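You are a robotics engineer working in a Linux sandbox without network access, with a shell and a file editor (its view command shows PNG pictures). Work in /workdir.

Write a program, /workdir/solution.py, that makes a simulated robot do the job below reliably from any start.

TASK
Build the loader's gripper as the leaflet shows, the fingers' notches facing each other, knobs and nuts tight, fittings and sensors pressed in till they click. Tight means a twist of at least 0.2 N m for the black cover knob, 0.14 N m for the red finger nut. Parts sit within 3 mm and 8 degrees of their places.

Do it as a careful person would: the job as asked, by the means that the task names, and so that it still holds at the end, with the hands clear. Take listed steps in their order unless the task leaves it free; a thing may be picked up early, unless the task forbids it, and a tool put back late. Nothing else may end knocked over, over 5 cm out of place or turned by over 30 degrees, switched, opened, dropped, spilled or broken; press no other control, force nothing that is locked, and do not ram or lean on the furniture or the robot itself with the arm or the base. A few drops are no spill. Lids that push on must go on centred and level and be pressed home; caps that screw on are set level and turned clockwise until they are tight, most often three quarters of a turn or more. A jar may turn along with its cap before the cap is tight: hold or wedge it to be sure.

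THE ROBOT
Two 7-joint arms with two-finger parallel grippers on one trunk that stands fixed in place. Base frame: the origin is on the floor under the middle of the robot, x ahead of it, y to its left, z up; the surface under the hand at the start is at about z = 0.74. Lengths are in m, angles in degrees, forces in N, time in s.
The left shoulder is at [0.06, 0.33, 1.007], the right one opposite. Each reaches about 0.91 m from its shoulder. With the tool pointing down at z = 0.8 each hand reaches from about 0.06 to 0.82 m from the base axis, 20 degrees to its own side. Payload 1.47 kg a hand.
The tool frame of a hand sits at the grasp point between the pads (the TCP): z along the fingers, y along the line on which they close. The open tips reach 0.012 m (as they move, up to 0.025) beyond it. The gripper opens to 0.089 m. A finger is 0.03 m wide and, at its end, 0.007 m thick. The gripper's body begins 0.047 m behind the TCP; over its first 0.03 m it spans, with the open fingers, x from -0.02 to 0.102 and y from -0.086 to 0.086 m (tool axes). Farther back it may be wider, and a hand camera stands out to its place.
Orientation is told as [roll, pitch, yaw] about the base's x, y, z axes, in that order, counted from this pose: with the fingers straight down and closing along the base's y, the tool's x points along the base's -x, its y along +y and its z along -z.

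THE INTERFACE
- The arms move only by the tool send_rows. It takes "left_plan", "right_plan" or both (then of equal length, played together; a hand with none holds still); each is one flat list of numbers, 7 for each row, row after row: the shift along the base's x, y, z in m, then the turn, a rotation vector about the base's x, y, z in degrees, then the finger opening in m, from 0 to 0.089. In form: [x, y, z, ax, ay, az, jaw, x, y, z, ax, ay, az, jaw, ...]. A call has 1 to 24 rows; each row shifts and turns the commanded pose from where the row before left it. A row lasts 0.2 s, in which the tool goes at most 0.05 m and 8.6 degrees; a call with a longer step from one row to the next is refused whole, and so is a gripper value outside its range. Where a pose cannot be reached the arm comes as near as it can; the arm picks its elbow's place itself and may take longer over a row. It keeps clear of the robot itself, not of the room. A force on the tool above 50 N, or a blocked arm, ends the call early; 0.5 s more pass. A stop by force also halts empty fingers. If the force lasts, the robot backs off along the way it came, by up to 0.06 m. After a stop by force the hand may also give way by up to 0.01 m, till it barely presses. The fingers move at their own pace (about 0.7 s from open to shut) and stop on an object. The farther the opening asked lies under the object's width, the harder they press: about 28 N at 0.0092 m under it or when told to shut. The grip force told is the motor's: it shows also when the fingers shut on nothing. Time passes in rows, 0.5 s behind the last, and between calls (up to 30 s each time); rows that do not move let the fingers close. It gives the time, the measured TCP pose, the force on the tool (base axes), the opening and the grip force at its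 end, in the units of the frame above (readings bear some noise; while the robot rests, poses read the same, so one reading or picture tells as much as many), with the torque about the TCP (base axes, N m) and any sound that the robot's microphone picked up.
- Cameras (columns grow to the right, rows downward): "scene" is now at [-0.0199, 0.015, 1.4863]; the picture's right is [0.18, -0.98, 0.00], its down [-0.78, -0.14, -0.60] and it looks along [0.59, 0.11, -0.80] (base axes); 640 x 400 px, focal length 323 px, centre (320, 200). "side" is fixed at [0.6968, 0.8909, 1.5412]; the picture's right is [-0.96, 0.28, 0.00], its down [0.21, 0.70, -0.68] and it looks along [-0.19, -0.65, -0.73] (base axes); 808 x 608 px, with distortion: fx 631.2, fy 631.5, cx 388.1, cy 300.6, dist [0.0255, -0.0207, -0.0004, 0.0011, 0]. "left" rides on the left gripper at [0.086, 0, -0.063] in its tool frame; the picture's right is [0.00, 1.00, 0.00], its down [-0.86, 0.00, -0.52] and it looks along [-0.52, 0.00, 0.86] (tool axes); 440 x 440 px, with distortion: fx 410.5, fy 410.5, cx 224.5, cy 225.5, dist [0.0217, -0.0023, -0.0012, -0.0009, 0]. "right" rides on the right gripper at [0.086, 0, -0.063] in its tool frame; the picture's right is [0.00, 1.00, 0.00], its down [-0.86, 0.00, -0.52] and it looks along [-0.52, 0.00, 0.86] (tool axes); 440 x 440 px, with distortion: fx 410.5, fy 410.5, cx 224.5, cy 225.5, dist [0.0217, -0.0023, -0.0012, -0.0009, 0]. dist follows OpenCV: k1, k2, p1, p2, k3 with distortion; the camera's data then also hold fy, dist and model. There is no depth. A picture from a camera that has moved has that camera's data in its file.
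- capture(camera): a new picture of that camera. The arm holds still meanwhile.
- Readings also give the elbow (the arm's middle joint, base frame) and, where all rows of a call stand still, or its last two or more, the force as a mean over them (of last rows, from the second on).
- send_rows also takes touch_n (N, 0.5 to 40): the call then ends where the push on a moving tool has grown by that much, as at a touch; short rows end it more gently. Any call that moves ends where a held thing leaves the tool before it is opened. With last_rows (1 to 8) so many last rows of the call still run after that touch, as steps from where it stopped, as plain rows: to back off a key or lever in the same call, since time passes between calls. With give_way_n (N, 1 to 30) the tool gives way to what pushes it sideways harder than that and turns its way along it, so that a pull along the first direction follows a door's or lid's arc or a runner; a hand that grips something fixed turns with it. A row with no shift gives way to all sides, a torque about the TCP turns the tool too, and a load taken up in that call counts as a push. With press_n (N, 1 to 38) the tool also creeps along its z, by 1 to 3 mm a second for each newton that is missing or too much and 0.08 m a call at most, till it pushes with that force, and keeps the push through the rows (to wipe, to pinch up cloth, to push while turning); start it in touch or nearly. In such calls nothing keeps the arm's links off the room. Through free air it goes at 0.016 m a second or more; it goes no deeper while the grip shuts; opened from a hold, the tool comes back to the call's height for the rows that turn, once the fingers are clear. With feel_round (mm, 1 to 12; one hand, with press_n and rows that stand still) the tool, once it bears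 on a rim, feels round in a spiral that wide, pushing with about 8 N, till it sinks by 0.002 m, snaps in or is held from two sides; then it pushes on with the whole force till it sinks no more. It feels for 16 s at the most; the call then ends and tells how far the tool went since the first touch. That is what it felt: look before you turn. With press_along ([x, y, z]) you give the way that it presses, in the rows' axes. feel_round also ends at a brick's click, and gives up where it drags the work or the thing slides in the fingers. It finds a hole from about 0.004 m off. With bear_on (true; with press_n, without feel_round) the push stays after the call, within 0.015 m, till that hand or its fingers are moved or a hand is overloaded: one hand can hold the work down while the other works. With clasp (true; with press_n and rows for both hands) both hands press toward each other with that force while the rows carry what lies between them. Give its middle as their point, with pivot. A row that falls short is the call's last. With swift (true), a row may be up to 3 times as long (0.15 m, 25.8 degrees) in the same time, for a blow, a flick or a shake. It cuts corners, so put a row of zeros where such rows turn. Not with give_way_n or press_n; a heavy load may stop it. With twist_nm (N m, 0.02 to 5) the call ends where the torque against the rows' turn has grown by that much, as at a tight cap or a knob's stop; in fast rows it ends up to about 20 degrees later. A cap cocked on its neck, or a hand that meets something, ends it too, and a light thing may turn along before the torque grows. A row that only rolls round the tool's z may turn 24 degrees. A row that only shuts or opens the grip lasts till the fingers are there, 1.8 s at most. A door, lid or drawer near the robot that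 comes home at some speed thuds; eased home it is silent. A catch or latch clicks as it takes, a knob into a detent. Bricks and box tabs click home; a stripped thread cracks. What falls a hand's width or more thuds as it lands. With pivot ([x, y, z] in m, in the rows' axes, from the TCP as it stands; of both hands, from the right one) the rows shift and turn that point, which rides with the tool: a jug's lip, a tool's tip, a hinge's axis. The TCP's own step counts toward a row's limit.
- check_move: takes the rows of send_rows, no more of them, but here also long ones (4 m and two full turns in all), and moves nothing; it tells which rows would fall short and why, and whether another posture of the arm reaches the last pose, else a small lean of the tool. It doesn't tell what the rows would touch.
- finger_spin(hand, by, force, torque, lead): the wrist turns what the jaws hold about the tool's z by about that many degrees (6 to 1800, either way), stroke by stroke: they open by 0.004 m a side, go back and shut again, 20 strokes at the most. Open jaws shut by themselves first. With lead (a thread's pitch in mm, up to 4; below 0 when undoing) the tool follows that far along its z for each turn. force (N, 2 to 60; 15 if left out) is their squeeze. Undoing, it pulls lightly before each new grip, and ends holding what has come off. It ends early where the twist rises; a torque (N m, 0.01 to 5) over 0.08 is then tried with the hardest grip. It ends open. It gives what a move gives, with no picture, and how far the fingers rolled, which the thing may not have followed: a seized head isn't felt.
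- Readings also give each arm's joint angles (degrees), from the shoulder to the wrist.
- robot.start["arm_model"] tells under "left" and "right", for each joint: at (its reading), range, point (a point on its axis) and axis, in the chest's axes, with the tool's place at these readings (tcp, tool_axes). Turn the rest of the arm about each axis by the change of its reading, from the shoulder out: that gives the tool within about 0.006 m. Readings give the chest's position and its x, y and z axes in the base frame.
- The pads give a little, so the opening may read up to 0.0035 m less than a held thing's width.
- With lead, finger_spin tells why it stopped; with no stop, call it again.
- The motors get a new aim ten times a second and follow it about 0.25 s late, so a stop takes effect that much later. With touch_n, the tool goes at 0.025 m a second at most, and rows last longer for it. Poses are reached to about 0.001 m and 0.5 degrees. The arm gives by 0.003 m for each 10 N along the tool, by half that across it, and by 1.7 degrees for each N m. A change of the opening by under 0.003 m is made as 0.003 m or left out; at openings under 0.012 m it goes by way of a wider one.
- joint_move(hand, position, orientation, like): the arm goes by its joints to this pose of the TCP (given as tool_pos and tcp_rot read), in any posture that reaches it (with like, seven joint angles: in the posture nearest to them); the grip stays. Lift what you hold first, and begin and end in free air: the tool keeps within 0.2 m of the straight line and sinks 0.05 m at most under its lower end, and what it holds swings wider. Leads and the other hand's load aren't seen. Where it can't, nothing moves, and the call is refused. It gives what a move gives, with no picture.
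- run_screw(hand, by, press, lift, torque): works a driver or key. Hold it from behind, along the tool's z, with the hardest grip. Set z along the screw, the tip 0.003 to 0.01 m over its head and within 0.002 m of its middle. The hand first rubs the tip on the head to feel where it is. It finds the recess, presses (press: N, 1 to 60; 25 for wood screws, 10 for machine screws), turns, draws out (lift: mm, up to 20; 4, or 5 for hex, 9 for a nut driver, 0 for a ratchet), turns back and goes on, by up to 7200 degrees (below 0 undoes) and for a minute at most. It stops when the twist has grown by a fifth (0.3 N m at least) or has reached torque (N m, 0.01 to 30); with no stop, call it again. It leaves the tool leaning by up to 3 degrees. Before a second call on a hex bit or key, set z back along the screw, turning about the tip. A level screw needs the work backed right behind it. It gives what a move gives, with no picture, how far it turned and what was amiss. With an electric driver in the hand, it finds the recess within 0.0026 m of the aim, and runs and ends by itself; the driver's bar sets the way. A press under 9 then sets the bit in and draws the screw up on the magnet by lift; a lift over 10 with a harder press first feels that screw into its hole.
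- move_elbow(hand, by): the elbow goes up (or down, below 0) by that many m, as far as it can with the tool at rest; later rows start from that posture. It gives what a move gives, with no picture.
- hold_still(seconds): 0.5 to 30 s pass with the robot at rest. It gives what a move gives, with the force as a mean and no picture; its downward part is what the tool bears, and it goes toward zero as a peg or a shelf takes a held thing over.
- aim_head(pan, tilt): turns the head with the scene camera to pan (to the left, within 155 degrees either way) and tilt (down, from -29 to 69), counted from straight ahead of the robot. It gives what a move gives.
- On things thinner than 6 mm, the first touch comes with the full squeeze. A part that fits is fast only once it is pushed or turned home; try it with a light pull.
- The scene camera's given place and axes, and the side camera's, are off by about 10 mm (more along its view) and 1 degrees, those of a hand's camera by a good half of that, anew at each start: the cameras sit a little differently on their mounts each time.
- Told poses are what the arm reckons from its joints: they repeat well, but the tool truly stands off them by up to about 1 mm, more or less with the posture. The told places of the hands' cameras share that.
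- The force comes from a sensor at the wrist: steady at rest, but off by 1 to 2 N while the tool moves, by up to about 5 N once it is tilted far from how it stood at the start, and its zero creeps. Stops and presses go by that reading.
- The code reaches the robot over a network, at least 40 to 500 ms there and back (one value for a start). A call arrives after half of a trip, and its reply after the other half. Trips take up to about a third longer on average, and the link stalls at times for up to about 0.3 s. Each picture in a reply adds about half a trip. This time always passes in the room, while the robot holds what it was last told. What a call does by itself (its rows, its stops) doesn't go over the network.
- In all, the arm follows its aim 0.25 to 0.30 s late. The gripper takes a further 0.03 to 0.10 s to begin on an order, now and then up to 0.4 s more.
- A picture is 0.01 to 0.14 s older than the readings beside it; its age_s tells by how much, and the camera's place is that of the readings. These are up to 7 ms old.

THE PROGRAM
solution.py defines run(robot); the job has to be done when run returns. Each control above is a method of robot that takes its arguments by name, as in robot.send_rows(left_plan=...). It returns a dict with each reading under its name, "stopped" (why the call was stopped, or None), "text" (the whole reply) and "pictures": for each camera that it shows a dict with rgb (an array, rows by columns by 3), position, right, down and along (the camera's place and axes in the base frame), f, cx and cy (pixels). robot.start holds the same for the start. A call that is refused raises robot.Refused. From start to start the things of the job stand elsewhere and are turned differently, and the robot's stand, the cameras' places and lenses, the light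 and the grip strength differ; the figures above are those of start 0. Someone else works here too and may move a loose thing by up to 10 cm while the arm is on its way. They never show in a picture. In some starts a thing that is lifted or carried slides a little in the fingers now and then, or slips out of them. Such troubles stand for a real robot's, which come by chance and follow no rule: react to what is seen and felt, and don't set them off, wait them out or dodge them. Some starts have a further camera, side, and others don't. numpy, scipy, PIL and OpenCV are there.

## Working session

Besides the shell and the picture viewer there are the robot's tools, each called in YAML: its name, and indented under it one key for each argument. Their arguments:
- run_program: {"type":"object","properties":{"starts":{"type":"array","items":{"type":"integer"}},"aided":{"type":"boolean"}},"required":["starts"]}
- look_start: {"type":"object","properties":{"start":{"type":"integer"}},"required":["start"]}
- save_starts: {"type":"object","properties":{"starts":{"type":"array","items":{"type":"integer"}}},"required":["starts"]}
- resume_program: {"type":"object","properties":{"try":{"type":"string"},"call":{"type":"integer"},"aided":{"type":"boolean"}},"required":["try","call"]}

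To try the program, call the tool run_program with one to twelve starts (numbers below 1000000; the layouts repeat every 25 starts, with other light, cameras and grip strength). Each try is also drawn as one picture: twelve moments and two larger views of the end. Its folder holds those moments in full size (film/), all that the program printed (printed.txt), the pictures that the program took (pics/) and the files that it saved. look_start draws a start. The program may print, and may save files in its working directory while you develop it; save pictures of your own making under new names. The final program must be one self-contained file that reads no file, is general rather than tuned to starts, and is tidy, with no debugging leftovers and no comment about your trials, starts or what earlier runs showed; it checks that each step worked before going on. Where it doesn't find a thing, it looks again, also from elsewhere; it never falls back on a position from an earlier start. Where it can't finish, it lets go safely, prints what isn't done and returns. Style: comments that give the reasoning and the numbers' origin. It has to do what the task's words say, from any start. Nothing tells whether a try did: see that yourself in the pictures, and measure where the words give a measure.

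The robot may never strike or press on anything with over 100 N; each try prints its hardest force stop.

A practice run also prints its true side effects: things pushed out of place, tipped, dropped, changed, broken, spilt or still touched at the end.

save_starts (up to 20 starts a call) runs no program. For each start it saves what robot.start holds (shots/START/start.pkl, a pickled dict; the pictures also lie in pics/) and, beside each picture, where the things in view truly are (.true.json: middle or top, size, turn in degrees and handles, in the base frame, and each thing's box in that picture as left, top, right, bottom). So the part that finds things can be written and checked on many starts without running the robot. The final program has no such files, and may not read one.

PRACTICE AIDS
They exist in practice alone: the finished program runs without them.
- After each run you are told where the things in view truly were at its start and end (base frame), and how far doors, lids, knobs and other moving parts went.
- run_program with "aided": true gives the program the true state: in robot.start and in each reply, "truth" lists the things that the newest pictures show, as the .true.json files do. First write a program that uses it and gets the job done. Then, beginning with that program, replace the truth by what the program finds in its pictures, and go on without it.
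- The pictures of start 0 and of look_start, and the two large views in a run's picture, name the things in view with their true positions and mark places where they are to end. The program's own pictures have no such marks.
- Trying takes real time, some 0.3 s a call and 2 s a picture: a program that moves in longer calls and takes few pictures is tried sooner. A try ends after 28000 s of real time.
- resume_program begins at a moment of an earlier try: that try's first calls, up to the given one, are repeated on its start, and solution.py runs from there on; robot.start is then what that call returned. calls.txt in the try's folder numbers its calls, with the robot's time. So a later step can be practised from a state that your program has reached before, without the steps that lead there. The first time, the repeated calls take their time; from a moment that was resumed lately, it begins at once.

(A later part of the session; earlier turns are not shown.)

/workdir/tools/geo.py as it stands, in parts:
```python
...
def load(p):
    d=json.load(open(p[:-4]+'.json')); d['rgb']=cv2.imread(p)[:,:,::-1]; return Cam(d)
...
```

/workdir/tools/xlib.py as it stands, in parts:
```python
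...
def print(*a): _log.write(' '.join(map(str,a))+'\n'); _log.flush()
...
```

run_program:
  starts: [133,134,135,136,137,138,139,140,141,142,143,144]

```text
start 133: the program ran to its end; ended at 1392 s after 882 calls; force stops 0; side effects: none; picture: runs/032_start133/film.png
truly, at the start (base frame, m): brass pinion middle [0.534, 0.092, 0.754], turned 7.0 degrees; slotted cover middle [0.749, 0.217, 0.757], turned -102.0 degrees; rack slide middle [0.741, -0.003, 0.767], turned -59.0 degrees; blue riser block middle [0.526, -0.019, 0.746], turned -92.0 degrees; notched finger middle [0.46, -0.095, 0.747], turned 61.0 degrees; rack slide middle [0.45, 0.109, 0.767], turned 39.0 degrees; blue riser block middle [0.491, -0.584, 0.746], turned 34.0 degrees; notched finger middle [0.707, -0.121, 0.747], turned -132.0 degrees; black cover knob middle [0.519, 0.216, 0.748], turned 176.0 degrees; red finger nut middle [0.427, -0.433, 0.748], turned 21.0 degrees; brass air fitting middle [0.448, -0.299, 0.748], turned -138.0 degrees; orange jaw sensor middle [0.501, -0.19, 0.748], turned 34.0 degrees; black cover knob middle [0.427, 0.263, 0.748], turned -62.0 degrees; red finger nut middle [0.625, -0.309, 0.748], turned -76.0 degrees; brass air fitting middle [0.801, -0.352, 0.748], turned -53.0 degrees; orange jaw sensor middle [0.641, -0.449, 0.748], turned 36.0 degrees
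truly, at the end (base frame, m): brass pinion middle [0.62, -0.1, 0.79], turned -20.0 degrees; slotted cover middle [0.62, -0.1, 0.791], turned 90.0 degrees; rack slide middle [0.621, -0.115, 0.803], turned -90.0 degrees; blue riser block middle [0.62, -0.046, 0.801], turned -1.0 degrees; notched finger middle [0.62, -0.058, 0.814], turned 89.0 degrees; rack slide middle [0.62, -0.083, 0.803], turned 90.0 degrees; blue riser block middle [0.621, -0.152, 0.801], turned -180.0 degrees; notched finger middle [0.621, -0.14, 0.814], turned -90.0 degrees; black cover knob middle [0.62, -0.198, 0.802], turned 142.0 degrees; red finger nut middle [0.621, -0.152, 0.83], turned 45.0 degrees; brass air fitting middle [0.57, -0.074, 0.774], turned 90.0 degrees; orange jaw sensor middle [0.57, -0.02, 0.78], turned 169.0 degrees; black cover knob middle [0.62, -0.002, 0.802], turned -142.0 degrees; red finger nut middle [0.62, -0.046, 0.83], turned -41.0 degrees; brass air fitting middle [0.57, -0.126, 0.774], turned 90.0 degrees; orange jaw sensor middle [0.57, -0.18, 0.78], turned 151.0 degrees
The gripper is built.

start 134: the program ran to its end; ended at 1588 s after 1054 calls; force stops 0; side effects: none; picture: runs/032_start134/film.png
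truly, at the start (base frame, m): brass pinion middle [0.373, 0.28, 0.754], turned 106.0 degrees; slotted cover middle [0.714, 0.357, 0.757], turned -82.0 degrees; rack slide middle [0.818, 0.334, 0.767], turned 109.0 degrees; blue riser block middle [0.554, -0.299, 0.746], turned 79.0 degrees; notched finger middle [0.634, -0.446, 0.747], turned -38.0 degrees; rack slide middle [0.533, 0.226, 0.767], turned 75.0 degrees; blue riser block middle [0.391, -0.05, 0.746], turned 74.0 degrees; notched finger middle [0.444, -0.113, 0.747], turned -20.0 degrees; black cover knob middle [0.697, 0.036, 0.748], turned 68.0 degrees; red finger nut middle [0.531, 0.107, 0.748], turned -54.0 degrees; brass air fitting middle [0.832, -0.25, 0.748], turned 90.0 degrees; orange jaw sensor middle [0.744, 0.106, 0.748], turned -65.0 degrees; black cover knob middle [0.334, 0.133, 0.748], turned -124.0 degrees; red finger nut middle [0.568, -0.136, 0.748], turned 4.0 degrees; brass air fitting middle [0.427, -0.279, 0.748], turned -116.0 degrees; orange jaw sensor middle [0.881, -0.32, 0.748], turned -101.0 degrees
truly, at the end (base frame, m): brass pinion middle [0.62, 0.05, 0.79], turned 95.0 degrees; slotted cover middle [0.62, 0.05, 0.791], turned -90.0 degrees; rack slide middle [0.62, 0.066, 0.803], turned 89.0 degrees; blue riser block middle [0.62, -0.002, 0.801], turned 180.0 degrees; notched finger middle [0.62, 0.009, 0.814], turned -90.0 degrees; rack slide middle [0.62, 0.034, 0.803], turned -91.0 degrees; blue riser block middle [0.621, 0.102, 0.801], turned 0.0 degrees; notched finger middle [0.621, 0.09, 0.814], turned 90.0 degrees; black cover knob middle [0.62, -0.048, 0.802], turned -9.0 degrees; red finger nut middle [0.62, 0.103, 0.83], turned 108.0 degrees; brass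 air fitting middle [0.57, 0.024, 0.774], turned 90.0 degrees; orange jaw sensor middle [0.57, 0.13, 0.78], turned -156.0 degrees; black cover knob middle [0.62, 0.148, 0.802], turned -142.0 degrees; red finger nut middle [0.62, -0.003, 0.83], turned 27.0 degrees; brass air fitting middle [0.57, 0.076, 0.774], turned 68.0 degrees; orange jaw sensor middle [0.57, -0.03, 0.78], turned 179.0 degrees
Trouble: the cover slipped out of the fingers
Trouble: the cover slipped out of the fingers
Trouble: the notched finger is no longer where it was seen
The gripper is built.

start 135: the program ran to its end; ended at 1193 s after 780 calls; force stops 0; side effects: none; picture: runs/032_start135/film.png
truly, at the start (base frame, m): brass pinion middle [0.731, -0.025, 0.754], turned 63.0 degrees; slotted cover middle [0.725, 0.206, 0.757], turned -90.0 degrees; rack slide middle [0.454, 0.228, 0.767], turned -73.0 degrees; blue riser block middle [0.72, -0.075, 0.746], turned -98.0 degrees; notched finger middle [0.438, -0.095, 0.747], turned 35.0 degrees; rack slide middle [0.555, 0.124, 0.767], turned 7.0 degrees; blue riser block middle [0.731, -0.474, 0.746], turned 163.0 degrees; notched finger middle [0.556, -0.43, 0.747], turned -104.0 degrees; black cover knob middle [0.651, 0.124, 0.748], turned -51.0 degrees; red finger nut middle [0.608, -0.522, 0.748], turned -108.0 degrees; brass air fitting middle [0.422, -0.325, 0.748], turned -118.0 degrees; orange jaw sensor middle [0.642, -0.283, 0.748], turned 97.0 degrees; black cover knob middle [0.485, -0.001, 0.748], turned -135.0 degrees; red finger nut middle [0.375, -0.232, 0.748], turned -84.0 degrees; brass air fitting middle [0.497, -0.204, 0.748], turned -144.0 degrees; orange jaw sensor middle [0.721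, -0.183, 0.748], turned 80.0 degrees
truly, at the end (base frame, m): brass pinion middle [0.62, -0.05, 0.79], turned 61.0 degrees; slotted cover middle [0.62, -0.05, 0.791], turned -90.0 degrees; rack slide middle [0.62, -0.033, 0.803], turned 89.0 degrees; blue riser block middle [0.62, 0.004, 0.801], turned 0.0 degrees; notched finger middle [0.62, -0.008, 0.814], turned 90.0 degrees; rack slide middle [0.62, -0.065, 0.803], turned -90.0 degrees; blue riser block middle [0.62, -0.102, 0.801], turned -90.0 degrees; notched finger middle [0.619, -0.09, 0.814], turned -89.0 degrees; black cover knob middle [0.62, 0.048, 0.802], turned -53.0 degrees; red finger nut middle [0.62, -0.102, 0.83], turned -72.0 degrees; brass air fitting middle [0.57, -0.076, 0.774], turned 90.0 degrees; orange jaw sensor middle [0.57, -0.13, 0.78], turned 171.0 degrees; black cover knob middle [0.62, -0.148, 0.802], turned -126.0 degrees; red finger nut middle [0.62, 0.004, 0.83], turned -73.0 degrees; brass air fitting middle [0.57, -0.024, 0.774], turned 91.0 degrees; orange jaw sensor middle [0.57, 0.03, 0.78], turned 171.0 degrees
The gripper is built.

start 136: the program ran to its end; ended at 1838 s after 956 calls; force stops 0; side effects: none; picture: runs/032_start136/film.png
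truly, at the start (base frame, m): brass pinion middle [0.752, -0.02, 0.754], turned 68.0 degrees; slotted cover middle [0.673, 0.219, 0.757], turned -91.0 degrees; rack slide middle [0.432, -0.067, 0.767], turned 40.0 degrees; blue riser block middle [0.75, -0.141, 0.746], turned -32.0 degrees; notched finger middle [0.373, -0.217, 0.747], turned -66.0 degrees; rack slide middle [0.41, 0.315, 0.767], turned -141.0 degrees; blue riser block middle [0.512, -0.176, 0.746], turned 23.0 degrees; notched finger middle [0.504, 0.028, 0.747], turned -88.0 degrees; black cover knob middle [0.685, -0.052, 0.748], turned -72.0 degrees; red finger nut middle [0.642, -0.36, 0.748], turned -126.0 degrees; brass air fitting middle [0.73, 0.028, 0.748], turned 109.0 degrees; orange jaw sensor middle [0.575, -0.296, 0.748], turned -81.0 degrees; black cover knob middle [0.607, 0.255, 0.748], turned -88.0 degrees; red finger nut middle [0.451, -0.235, 0.748], turned 156.0 degrees; brass air fitting middle [0.45, -0.351, 0.748], turned -136.0 degrees; orange jaw sensor middle [0.639, -0.452, 0.748], turned -83.0 degrees
truly, at the end (base frame, m): brass pinion middle [0.62, -0.05, 0.79], turned 57.0 degrees; slotted cover middle [0.62, -0.05, 0.791], turned -90.0 degrees; rack slide middle [0.62, -0.065, 0.803], turned -90.0 degrees; blue riser block middle [0.621, 0.004, 0.801], turned 0.0 degrees; notched finger middle [0.62, -0.09, 0.814], turned -90.0 degrees; blue riser block middle [0.621, -0.102, 0.801], turned 90.0 degrees; notched finger middle [0.621, -0.008, 0.814], turned 90.0 degrees; black cover knob middle [0.62, -0.148, 0.802], turned -35.0 degrees; red finger nut middle [0.62, -0.102, 0.83], turned 98.0 degrees; brass air fitting middle [0.57, -0.076, 0.774], turned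 90.0 degrees; orange jaw sensor middle [0.57, -0.13, 0.78], turned -88.0 degrees; black cover knob middle [0.62, 0.048, 0.802], turned -143.0 degrees; red finger nut middle [0.62, 0.004, 0.83], turned -168.0 degrees; brass air fitting middle [0.57, -0.024, 0.774], turned 90.0 degrees; orange jaw sensor middle [0.57, 0.03, 0.78], turned 162.0 degrees
Trouble: the notched finger slipped out of the fingers
Trouble: the sensor slipped out of the fingers
The gripper is built.

start 137: the program ran to its end; ended at 1630 s after 970 calls; force stops 0; side effects: none; picture: runs/032_start137/film.png
truly, at the start (base frame, m): brass pinion middle [0.738, -0.086, 0.754], turned -127.0 degrees; slotted cover middle [0.693, 0.207, 0.757], turned -91.0 degrees; rack slide middle [0.367, 0.173, 0.767], turned 160.0 degrees; blue riser block middle [0.762, -0.258, 0.746], turned -30.0 degrees; notched finger middle [0.521, -0.304, 0.747], turned 13.0 degrees; rack slide middle [0.592, 0.142, 0.767], turned 118.0 degrees; blue riser block middle [0.763, -0.474, 0.746], turned 133.0 degrees; notched finger middle [0.435, 0.026, 0.747], turned 154.0 degrees; black cover knob middle [0.504, -0.009, 0.748], turned -126.0 degrees; red finger nut middle [0.42, -0.371, 0.748], turned 172.0 degrees; brass air fitting middle [0.654, -0.265, 0.748], turned -21.0 degrees; orange jaw sensor middle [0.5, -0.233, 0.748], turned 169.0 degrees; black cover knob middle [0.489, -0.108, 0.748], turned 126.0 degrees; red finger nut middle [0.619, -0.539, 0.748], turned -167.0 degrees; brass air fitting middle [0.643, -0.471, 0.748], turned -123.0 degrees; orange jaw sensor middle [0.707, -0.232, 0.748], turned 104.0 degrees
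truly, at the end (base frame, m): brass pinion middle [0.62, -0.1, 0.79], turned -125.0 degrees; slotted cover middle [0.62, -0.1, 0.791], turned -90.0 degrees; rack slide middle [0.62, -0.083, 0.803], turned 90.0 degrees; blue riser block middle [0.62, -0.046, 0.801], turned 89.0 degrees; notched finger middle [0.62, -0.058, 0.814], turned 89.0 degrees; rack slide middle [0.62, -0.116, 0.803], turned -90.0 degrees; blue riser block middle [0.621, -0.153, 0.801], turned -90.0 degrees; notched finger middle [0.621, -0.141, 0.814], turned -90.0 degrees; black cover knob middle [0.62, -0.002, 0.802], turned -131.0 degrees; red finger nut middle [0.62, -0.046, 0.83], turned -153.0 degrees; brass air fitting middle [0.57, -0.074, 0.774], turned 91.0 degrees; orange jaw sensor middle [0.57, -0.18, 0.78], turned 69.0 degrees; black cover knob middle [0.62, -0.198, 0.802], turned 139.0 degrees; red finger nut middle [0.62, -0.153, 0.83], turned -129.0 degrees; brass air fitting middle [0.57, -0.126, 0.774], turned 101.0 degrees; orange jaw sensor middle [0.57, -0.02, 0.78], turned -179.0 degrees
Trouble: the rack slipped out of the fingers
Trouble: the sensor slipped out of the fingers
The gripper is built.

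start 138: the program ran to its end; ended at 1675 s after 941 calls; force stops 0; side effects: none; picture: runs/032_start138/film.png
truly, at the start (base frame, m): brass pinion middle [0.505, 0.098, 0.754], turned -82.0 degrees; slotted cover middle [0.685, 0.416, 0.757], turned -84.0 degrees; rack slide middle [0.373, 0.097, 0.767], turned -46.0 degrees; blue riser block middle [0.42, -0.019, 0.746], turned 178.0 degrees; notched finger middle [0.443, -0.198, 0.747], turned 33.0 degrees; rack slide middle [0.341, 0.311, 0.767], turned 96.0 degrees; blue riser block middle [0.491, -0.05, 0.746], turned -63.0 degrees; notched finger middle [0.461, -0.298, 0.747], turned -45.0 degrees; black cover knob middle [0.525, 0.292, 0.748], turned 102.0 degrees; red finger nut middle [0.514, -0.157, 0.748], turned 55.0 degrees; brass air fitting middle [0.527, -0.107, 0.748], turned 166.0 degrees; orange jaw sensor middle [0.626, -0.222, 0.748], turned 172.0 degrees; black cover knob middle [0.587, 0.501, 0.748], turned 110.0 degrees; red finger nut middle [0.698, 0.006, 0.748], turned 5.0 degrees; brass air fitting middle [0.636, -0.101, 0.748], turned 107.0 degrees; orange jaw sensor middle [0.859, -0.086, 0.748], turned -86.0 degrees
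truly, at the end (base frame, m): brass pinion middle [0.62, 0.1, 0.79], turned -65.0 degrees; slotted cover middle [0.62, 0.1, 0.791], turned 90.0 degrees; rack slide middle [0.62, 0.085, 0.803], turned -90.0 degrees; blue riser block middle [0.62, 0.153, 0.801], turned 89.0 degrees; notched finger middle [0.62, 0.141, 0.814], turned 89.0 degrees; rack slide middle [0.62, 0.116, 0.803], turned 89.0 degrees; blue riser block middle [0.62, 0.048, 0.801], turned 0.0 degrees; notched finger middle [0.62, 0.06, 0.814], turned -90.0 degrees; black cover knob middle [0.62, 0.002, 0.802], turned 38.0 degrees; red finger nut middle [0.62, 0.048, 0.83], turned 46.0 degrees; brass air fitting middle [0.57, 0.074, 0.774], turned 90.0 degrees; orange jaw sensor middle [0.57, 0.02, 0.78], turned -174.0 degrees; black cover knob middle [0.62, 0.198, 0.802], turned 39.0 degrees; red finger nut middle [0.62, 0.153, 0.83], turned 24.0 degrees; brass air fitting middle [0.57, 0.126, 0.774], turned 90.0 degrees; orange jaw sensor middle [0.57, 0.18, 0.78], turned -150.0 degrees
The gripper is built.

start 139: the program ran to its end; ended at 1397 s after 906 calls; force stops 0; side effects: none; picture: runs/032_start139/film.png
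truly, at the start (base frame, m): brass pinion middle [0.51, 0.083, 0.754], turned 157.0 degrees; slotted cover middle [0.747, 0.262, 0.757], turned -81.0 degrees; rack slide middle [0.454, 0.444, 0.767], turned -136.0 degrees; blue riser block middle [0.752, -0.092, 0.746], turned 177.0 degrees; notched finger middle [0.441, 0.062, 0.747], turned -74.0 degrees; rack slide middle [0.598, 0.393, 0.767], turned -91.0 degrees; blue riser block middle [0.599, -0.4, 0.746], turned 37.0 degrees; notched finger middle [0.498, -0.303, 0.747], turned 136.0 degrees; black cover knob middle [0.518, 0.237, 0.748], turned 147.0 degrees; red finger nut middle [0.738, -0.427, 0.748], turned -110.0 degrees; brass air fitting middle [0.533, -0.234, 0.748], turned -155.0 degrees; orange jaw sensor middle [0.47, -0.047, 0.748], turned 110.0 degrees; black cover knob middle [0.419, 0.351, 0.748], turned -162.0 degrees; red finger nut middle [0.594, -0.223, 0.748], turned -57.0 degrees; brass air fitting middle [0.564, -0.172, 0.748], turned 90.0 degrees; orange jaw sensor middle [0.366, -0.304, 0.748], turned -93.0 degrees
truly, at the end (base frame, m): brass pinion middle [0.62, 0.0, 0.79], turned 159.0 degrees; slotted cover middle [0.62, 0.0, 0.791], turned -90.0 degrees; rack slide middle [0.62, 0.016, 0.803], turned 89.0 degrees; blue riser block middle [0.621, 0.053, 0.801], turned 90.0 degrees; notched finger middle [0.621, 0.041, 0.814], turned 90.0 degrees; rack slide middle [0.62, -0.015, 0.803], turned -90.0 degrees; blue riser block middle [0.62, -0.052, 0.801], turned 91.0 degrees; notched finger middle [0.619, -0.04, 0.814], turned -89.0 degrees; black cover knob middle [0.62, -0.098, 0.802], turned 81.0 degrees; red finger nut middle [0.62, -0.052, 0.83], turned -29.0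 degrees; brass air fitting middle [0.57, 0.026, 0.774], turned 89.0 degrees; orange jaw sensor middle [0.57, 0.08, 0.78], turned 129.0 degrees; black cover knob middle [0.62, 0.098, 0.802], turned 124.0 degrees; red finger nut middle [0.62, 0.053, 0.83], turned -45.0 degrees; brass air fitting middle [0.57, -0.026, 0.774], turned 90.0 degrees; orange jaw sensor middle [0.57, -0.08, 0.78], turned -170.0 degrees
Trouble: the rack is no longer where it was seen
The gripper is built.

start 140: the program ran to its end; ended at 1590 s after 923 calls; force stops 0; side effects: none; picture: runs/032_start140/film.png
truly, at the start (base frame, m): brass pinion middle [0.698, 0.162, 0.754], turned 114.0 degrees; slotted cover middle [0.717, 0.339, 0.757], turned -81.0 degrees; rack slide middle [0.302, 0.186, 0.767], turned -121.0 degrees; blue riser block middle [0.701, 0.042, 0.746], turned 94.0 degrees; notched finger middle [0.399, 0.064, 0.747], turned -106.0 degrees; rack slide middle [0.6, 0.431, 0.767], turned 6.0 degrees; blue riser block middle [0.533, -0.325, 0.746], turned -132.0 degrees; notched finger middle [0.798, -0.259, 0.747], turned -52.0 degrees; black cover knob middle [0.426, 0.162, 0.748], turned -146.0 degrees; red finger nut middle [0.751, -0.14, 0.748], turned -102.0 degrees; brass air fitting middle [0.752, 0.129, 0.748], turned 101.0 degrees; orange jaw sensor middle [0.573, -0.228, 0.748], turned -76.0 degrees; black cover knob middle [0.628, 0.307, 0.748], turned -45.0 degrees; red finger nut middle [0.583, -0.298, 0.748], turned 59.0 degrees; brass air fitting middle [0.696, -0.005, 0.748], turned -18.0 degrees; orange jaw sensor middle [0.638, -0.156, 0.748], turned -43.0 degrees
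truly, at the end (base frame, m): brass pinion middle [0.619, 0.05, 0.79], turned 102.0 degrees; slotted cover middle [0.62, 0.05, 0.791], turned -90.0 degrees; rack slide middle [0.62, 0.034, 0.803], turned -90.0 degrees; blue riser block middle [0.621, 0.103, 0.801], turned 90.0 degrees; notched finger middle [0.621, 0.091, 0.814], turned 90.0 degrees; rack slide middle [0.62, 0.066, 0.803], turned 89.0 degrees; blue riser block middle [0.62, -0.003, 0.801], turned 0.0 degrees; notched finger middle [0.62, 0.009, 0.814], turned -90.0 degrees; black cover knob middle [0.62, -0.048, 0.802], turned 172.0 degrees; red finger nut middle [0.62, 0.103, 0.83], turned -52.0 degrees; brass air fitting middle [0.57, 0.076, 0.774], turned 90.0 degrees; orange jaw sensor middle [0.57, 0.13, 0.78], turned 169.0 degrees; black cover knob middle [0.62, 0.148, 0.802], turned -82.0 degrees; red finger nut middle [0.62, -0.003, 0.83], turned 94.0 degrees; brass air fitting middle [0.57, 0.024, 0.774], turned 90.0 degrees; orange jaw sensor middle [0.57, -0.03, 0.78], turned 157.0 degrees
The gripper is built.

start 141: the program ran to its end; ended at 1433 s after 920 calls; force stops 0; side effects: none; picture: runs/032_start141/film.png
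truly, at the start (base frame, m): brass pinion middle [0.598, 0.355, 0.754], turned 135.0 degrees; slotted cover middle [0.692, 0.383, 0.757], turned -94.0 degrees; rack slide middle [0.465, 0.082, 0.767], turned 142.0 degrees; blue riser block middle [0.686, -0.401, 0.746], turned -41.0 degrees; notched finger middle [0.374, -0.232, 0.747], turned 40.0 degrees; rack slide middle [0.435, 0.474, 0.767], turned 114.0 degrees; blue riser block middle [0.456, -0.06, 0.746], turned -74.0 degrees; notched finger middle [0.448, -0.151, 0.747], turned 39.0 degrees; black cover knob middle [0.567, 0.452, 0.748], turned -33.0 degrees; red finger nut middle [0.591, -0.253, 0.748], turned -99.0 degrees; brass air fitting middle [0.69, -0.043, 0.748], turned -15.0 degrees; orange jaw sensor middle [0.602, -0.117, 0.748], turned -109.0 degrees; black cover knob middle [0.443, 0.204, 0.748], turned -92.0 degrees; red finger nut middle [0.79, -0.22, 0.748], turned -112.0 degrees; brass air fitting middle [0.625, -0.193, 0.748], turned 38.0 degrees; orange jaw sensor middle [0.539, -0.094, 0.748], turned -95.0 degrees
truly, at the end (base frame, m): brass pinion middle [0.619, 0.1, 0.79], turned 125.0 degrees; slotted cover middle [0.62, 0.1, 0.791], turned 90.0 degrees; rack slide middle [0.62, 0.084, 0.803], turned -91.0 degrees; blue riser block middle [0.62, 0.047, 0.801], turned 89.0 degrees; notched finger middle [0.62, 0.059, 0.814], turned -91.0 degrees; rack slide middle [0.62, 0.115, 0.803], turned 89.0 degrees; blue riser block middle [0.62, 0.152, 0.801], turned -90.0 degrees; notched finger middle [0.62, 0.14, 0.814], turned 90.0 degrees; black cover knob middle [0.62, 0.198, 0.802], turned -103.0 degrees; red finger nut middle [0.62, 0.047, 0.83], turned -81.0 degrees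; brass air fitting middle [0.57, 0.126, 0.774], turned 90.0 degrees; orange jaw sensor middle [0.57, 0.18, 0.78], turned -140.0 degrees; black cover knob middle [0.62, 0.002, 0.802], turned -142.0 degrees; red finger nut middle [0.62, 0.152, 0.83], turned -107.0 degrees; brass air fitting middle [0.57, 0.074, 0.774], turned 91.0 degrees; orange jaw sensor middle [0.57, 0.02, 0.78], turned 142.0 degrees
The gripper is built.

start 142: the program ran to its end; ended at 1422 s after 828 calls; force stops 0; side effects: none; picture: runs/032_start142/film.png
truly, at the start (base frame, m): brass pinion middle [0.538, -0.226, 0.754], turned -62.0 degrees; slotted cover middle [0.682, 0.229, 0.757], turned -90.0 degrees; rack slide middle [0.58, 0.162, 0.767], turned 23.0 degrees; blue riser block middle [0.449, -0.239, 0.746], turned 36.0 degrees; notched finger middle [0.549, -0.41, 0.747], turned -27.0 degrees; rack slide middle [0.402, 0.117, 0.767], turned -44.0 degrees; blue riser block middle [0.461, -0.072, 0.746], turned -144.0 degrees; notched finger middle [0.422, -0.349, 0.747], turned -25.0 degrees; black cover knob middle [0.601, 0.249, 0.748], turned -28.0 degrees; red finger nut middle [0.703, -0.188, 0.748], turned 79.0 degrees; brass air fitting middle [0.542, -0.306, 0.748], turned -76.0 degrees; orange jaw sensor middle [0.812, -0.377, 0.748], turned -7.0 degrees; black cover knob middle [0.459, 0.23, 0.748], turned 120.0 degrees; red finger nut middle [0.704, -0.014, 0.748], turned -55.0 degrees; brass air fitting middle [0.435, -0.179, 0.748], turned 110.0 degrees; orange jaw sensor middle [0.857, -0.323, 0.748], turned -45.0 degrees
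truly, at the end (base frame, m): brass pinion middle [0.62, -0.05, 0.79], turned -50.0 degrees; slotted cover middle [0.621, -0.05, 0.791], turned -90.0 degrees; rack slide middle [0.62, -0.034, 0.803], turned 89.0 degrees; blue riser block middle [0.62, -0.103, 0.801], turned 91.0 degrees; notched finger middle [0.621, -0.008, 0.814], turned 90.0 degrees; rack slide middle [0.62, -0.066, 0.803], turned -90.0 degrees; blue riser block middle [0.621, 0.004, 0.801], turned -90.0 degrees; notched finger middle [0.62, -0.091, 0.814], turned -89.0 degrees; black cover knob middle [0.62, 0.048, 0.802], turned -99.0 degrees; red finger nut middle [0.62, -0.103, 0.83], turned 118.0 degrees; brass air fitting middle [0.57, -0.024, 0.774], turned 90.0 degrees; orange jaw sensor middle [0.57, -0.13, 0.78], turned 171.0 degrees; black cover knob middle [0.62, -0.148, 0.802], turned 99.0 degrees; red finger nut middle [0.62, 0.003, 0.83], turned -123.0 degrees; brass air fitting middle [0.57, -0.076, 0.774], turned 90.0 degrees; orange jaw sensor middle [0.57, 0.03, 0.78], turned 170.0 degrees
The gripper is built.

start 143: the program ran to its end; ended at 1214 s after 802 calls; force stops 0; side effects: none; picture: runs/032_start143/film.png
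truly, at the start (base frame, m): brass pinion middle [0.415, -0.07, 0.754], turned -43.0 degrees; slotted cover middle [0.706, 0.268, 0.757], turned -61.0 degrees; rack slide middle [0.575, 0.161, 0.767], turned -82.0 degrees; blue riser block middle [0.711, -0.026, 0.746], turned -139.0 degrees; notched finger middle [0.48, -0.175, 0.747], turned 51.0 degrees; rack slide middle [0.298, 0.071, 0.767], turned 24.0 degrees; blue riser block middle [0.484, -0.43, 0.746], turned 80.0 degrees; notched finger middle [0.361, -0.35, 0.747], turned 168.0 degrees; black cover knob middle [0.448, 0.058, 0.748], turned 159.0 degrees; red finger nut middle [0.702, -0.141, 0.748], turned 82.0 degrees; brass air fitting middle [0.458, -0.302, 0.748], turned -71.0 degrees; orange jaw sensor middle [0.522, -0.277, 0.748], turned -61.0 degrees; black cover knob middle [0.532, 0.308, 0.748], turned 61.0 degrees; red finger nut middle [0.622, -0.284, 0.748], turned 5.0 degrees; brass air fitting middle [0.385, -0.255, 0.748], turned 31.0 degrees; orange jaw sensor middle [0.557, -0.373, 0.748], turned 109.0 degrees
truly, at the end (base frame, m): brass pinion middle [0.62, -0.05, 0.79], turned -29.0 degrees; slotted cover middle [0.62, -0.05, 0.791], turned -90.0 degrees; rack slide middle [0.62, -0.033, 0.803], turned 90.0 degrees; blue riser block middle [0.619, 0.004, 0.801], turned -90.0 degrees; notched finger middle [0.619, -0.008, 0.814], turned 90.0 degrees; rack slide middle [0.62, -0.066, 0.803], turned -90.0 degrees; blue riser block middle [0.62, -0.102, 0.801], turned -180.0 degrees; notched finger middle [0.62, -0.09, 0.814], turned -89.0 degrees; black cover knob middle [0.62, -0.148, 0.802], turned 143.0 degrees; red finger nut middle [0.62, 0.004, 0.83], turned 134.0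 degrees; brass air fitting middle [0.57, -0.076, 0.774], turned 90.0 degrees; orange jaw sensor middle [0.57, 0.03, 0.78], turned -171.0 degrees; black cover knob middle [0.62, 0.048, 0.802], turned -10.0 degrees; red finger nut middle [0.62, -0.103, 0.83], turned 25.0 degrees; brass air fitting middle [0.57, -0.024, 0.774], turned 89.0 degrees; orange jaw sensor middle [0.57, -0.13, 0.78], turned 164.0 degrees
The gripper is built.

start 144: the program ran to its end; ended at 1472 s after 816 calls; force stops 0; side effects: none; picture: runs/032_start144/film.png
truly, at the start (base frame, m): brass pinion middle [0.461, -0.009, 0.754], turned -130.0 degrees; slotted cover middle [0.7, 0.221, 0.757], turned -85.0 degrees; rack slide middle [0.512, 0.225, 0.767], turned -26.0 degrees; blue riser block middle [0.691, -0.511, 0.746], turned -155.0 degrees; notched finger middle [0.542, -0.482, 0.747], turned 7.0 degrees; rack slide middle [0.816, 0.282, 0.767], turned -140.0 degrees; blue riser block middle [0.51, -0.29, 0.746], turned 77.0 degrees; notched finger middle [0.488, -0.222, 0.747], turned -161.0 degrees; black cover knob middle [0.482, 0.147, 0.748], turned -112.0 degrees; red finger nut middle [0.528, -0.383, 0.748], turned 108.0 degrees; brass air fitting middle [0.602, -0.348, 0.748], turned -38.0 degrees; orange jaw sensor middle [0.718, -0.142, 0.748], turned 92.0 degrees; black cover knob middle [0.555, 0.127, 0.748], turned 94.0 degrees; red finger nut middle [0.71, -0.197, 0.748], turned -130.0 degrees; brass air fitting middle [0.401, -0.296, 0.748], turned -91.0 degrees; orange jaw sensor middle [0.606, -0.252, 0.748], turned 81.0 degrees
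truly, at the end (base frame, m): brass pinion middle [0.62, -0.05, 0.79], turned -115.0 degrees; slotted cover middle [0.62, -0.05, 0.791], turned -90.0 degrees; rack slide middle [0.62, -0.066, 0.803], turned -90.0 degrees; blue riser block middle [0.62, -0.103, 0.801], turned -90.0 degrees; notched finger middle [0.62, -0.091, 0.814], turned -90.0 degrees; rack slide middle [0.62, -0.033, 0.803], turned 90.0 degrees; blue riser block middle [0.62, 0.004, 0.801], turned 179.0 degrees; notched finger middle [0.62, -0.008, 0.814], turned 90.0 degrees; black cover knob middle [0.62, 0.048, 0.802], turned -129.0 degrees; red finger nut middle [0.62, -0.103, 0.83], turned 128.0 degrees; brass air fitting middle [0.57, -0.076, 0.774], turned 91.0 degrees; orange jaw sensor middle [0.57, 0.03, 0.78], turned 169.0 degrees; black cover knob middle [0.62, -0.148, 0.802], turned 97.0 degrees; red finger nut middle [0.62, 0.004, 0.83], turned -157.0 degrees; brass air fitting middle [0.57, -0.024, 0.774], turned 91.0 degrees; orange jaw sensor middle [0.57, -0.13, 0.78], turned 169.0 degrees
Trouble: the riser is no longer where it was seen
The gripper is built.
```

View /workdir/runs/032_start136/film.png

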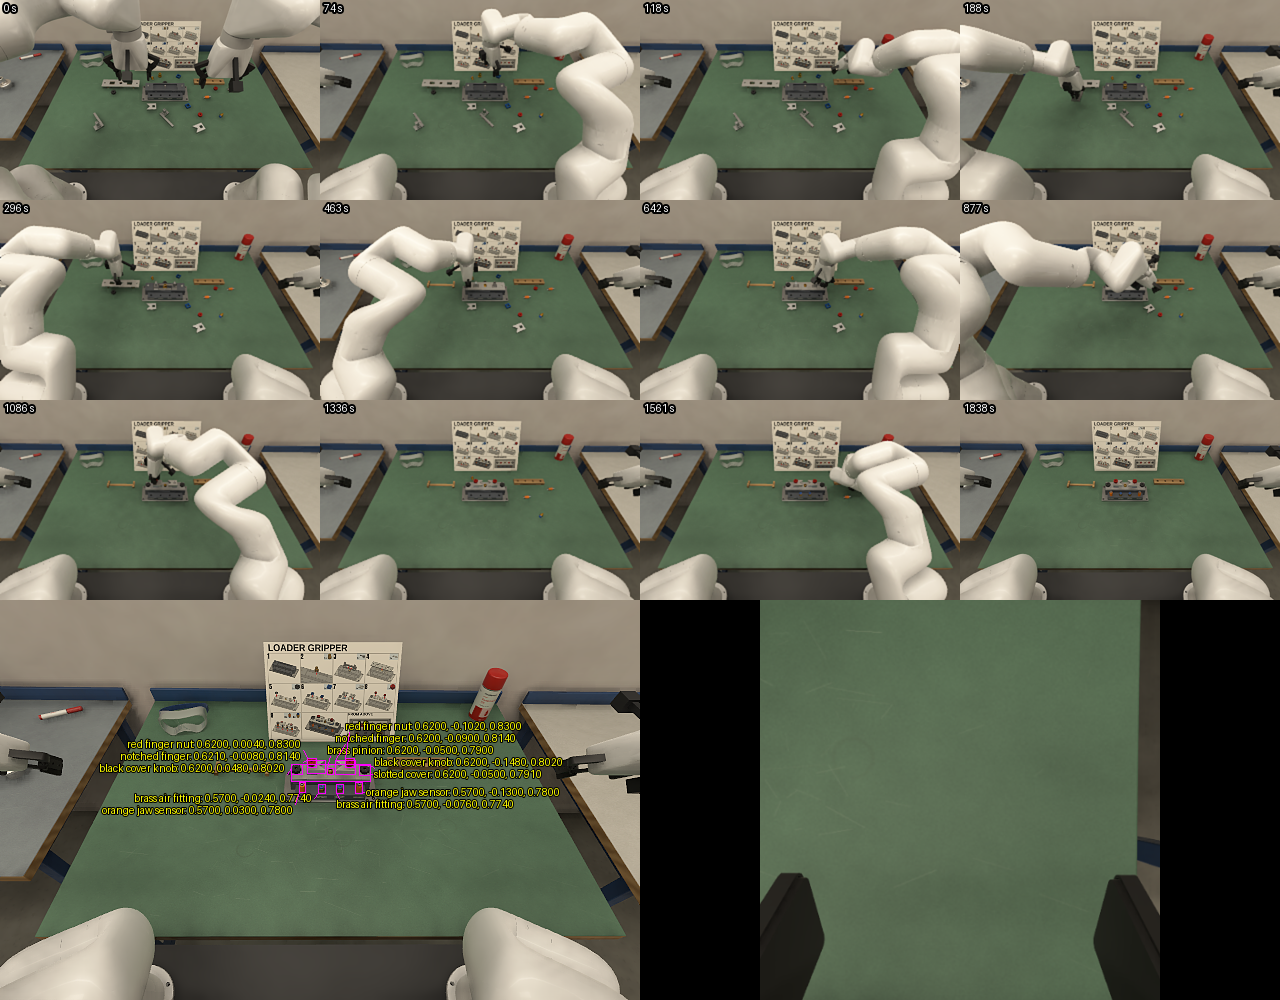

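```bash
cd /workdir; ls runs/032_start136 runs/032_start136/film; ls runs/032_start136/pics | tail -4; cat runs/032_start136/printed.txt
```

```text
runs/032_start136:
calls.txt
film
film.png
pics
printed.txt
solution.py

runs/032_start136/film:
00_0s.png
01_74s.png
02_118s.png
03_188s.png
04_296s.png
05_463s.png
06_642s.png
07_877s.png
08_1086s.png
09_1336s.png
10_1561s.png
11_1838s.png
994_right.json
994_right.png
997_right.json
997_right.png
Trouble: the notched finger slipped out of the fingers
Trouble: the sensor slipped out of the fingers
The gripper is built.
```

```bash
cd /workdir && python3 - <<'E'
import glob,os,cv2,numpy as np,json
fs=sorted([p for p in glob.glob('runs/032_start136/pics/*.png') if 'left' in p or 'right' in p],key=lambda p:int(os.path.basename(p).split('_')[0]))
print(len(fs))
near=[]
for p in fs:
    d=json.load(open(p[:-4]+'.json')); pos=np.array(d['position']); al=np.array(d['along'])
    t=(0.8-pos[2])/al[2]; q=pos+t*al
    if abs(q[0]-0.61)<0.05 and abs(q[1]+0.05)<0.11: near.append(p)
print([os.path.basename(p) for p in near])
pick=[near[i] for i in (12,15,17,-22,-8,-1)]
ims=[cv2.imread(p) for p in pick]
for im,p in zip(ims,pick): cv2.putText(im,os.path.basename(p),(5,20),0,0.6,(0,255,255),2)
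cv2.imwrite('v/a.png',np.vstack([np.hstack(ims[:3]),np.hstack(ims[3:])]))
E
```

```text
146
['034_right.png', '036_right.png', '039_right.png', '043_left.png', '046_left.png', '048_left.png', '079_right.png', '082_right.png', '087_right.png', '115_left.png', '118_left.png', '123_left.png', '158_right.png', '161_right.png', '166_right.png', '196_left.png', '199_left.png', '203_left.png', '224_left.png', '227_left.png', '283_left.png', '311_right.png', '314_right.png', '369_right.png', '390_right.png', '393_right.png', '399_right.png', '412_right.png', '419_right.png', '422_right.png', '429_right.png', '457_left.png', '460_left.png', '464_left.png', '543_left.png', '546_left.png', '550_left.png', '577_right.png', '580_right.png', '632_right.png', '636_right.png', '640_right.png', '642_right.png', '662_right.png', '665_right.png', '719_right.png', '721_right.png', '769_left.png', '850_right.png', '896_right.png', '1012_right.png']
```

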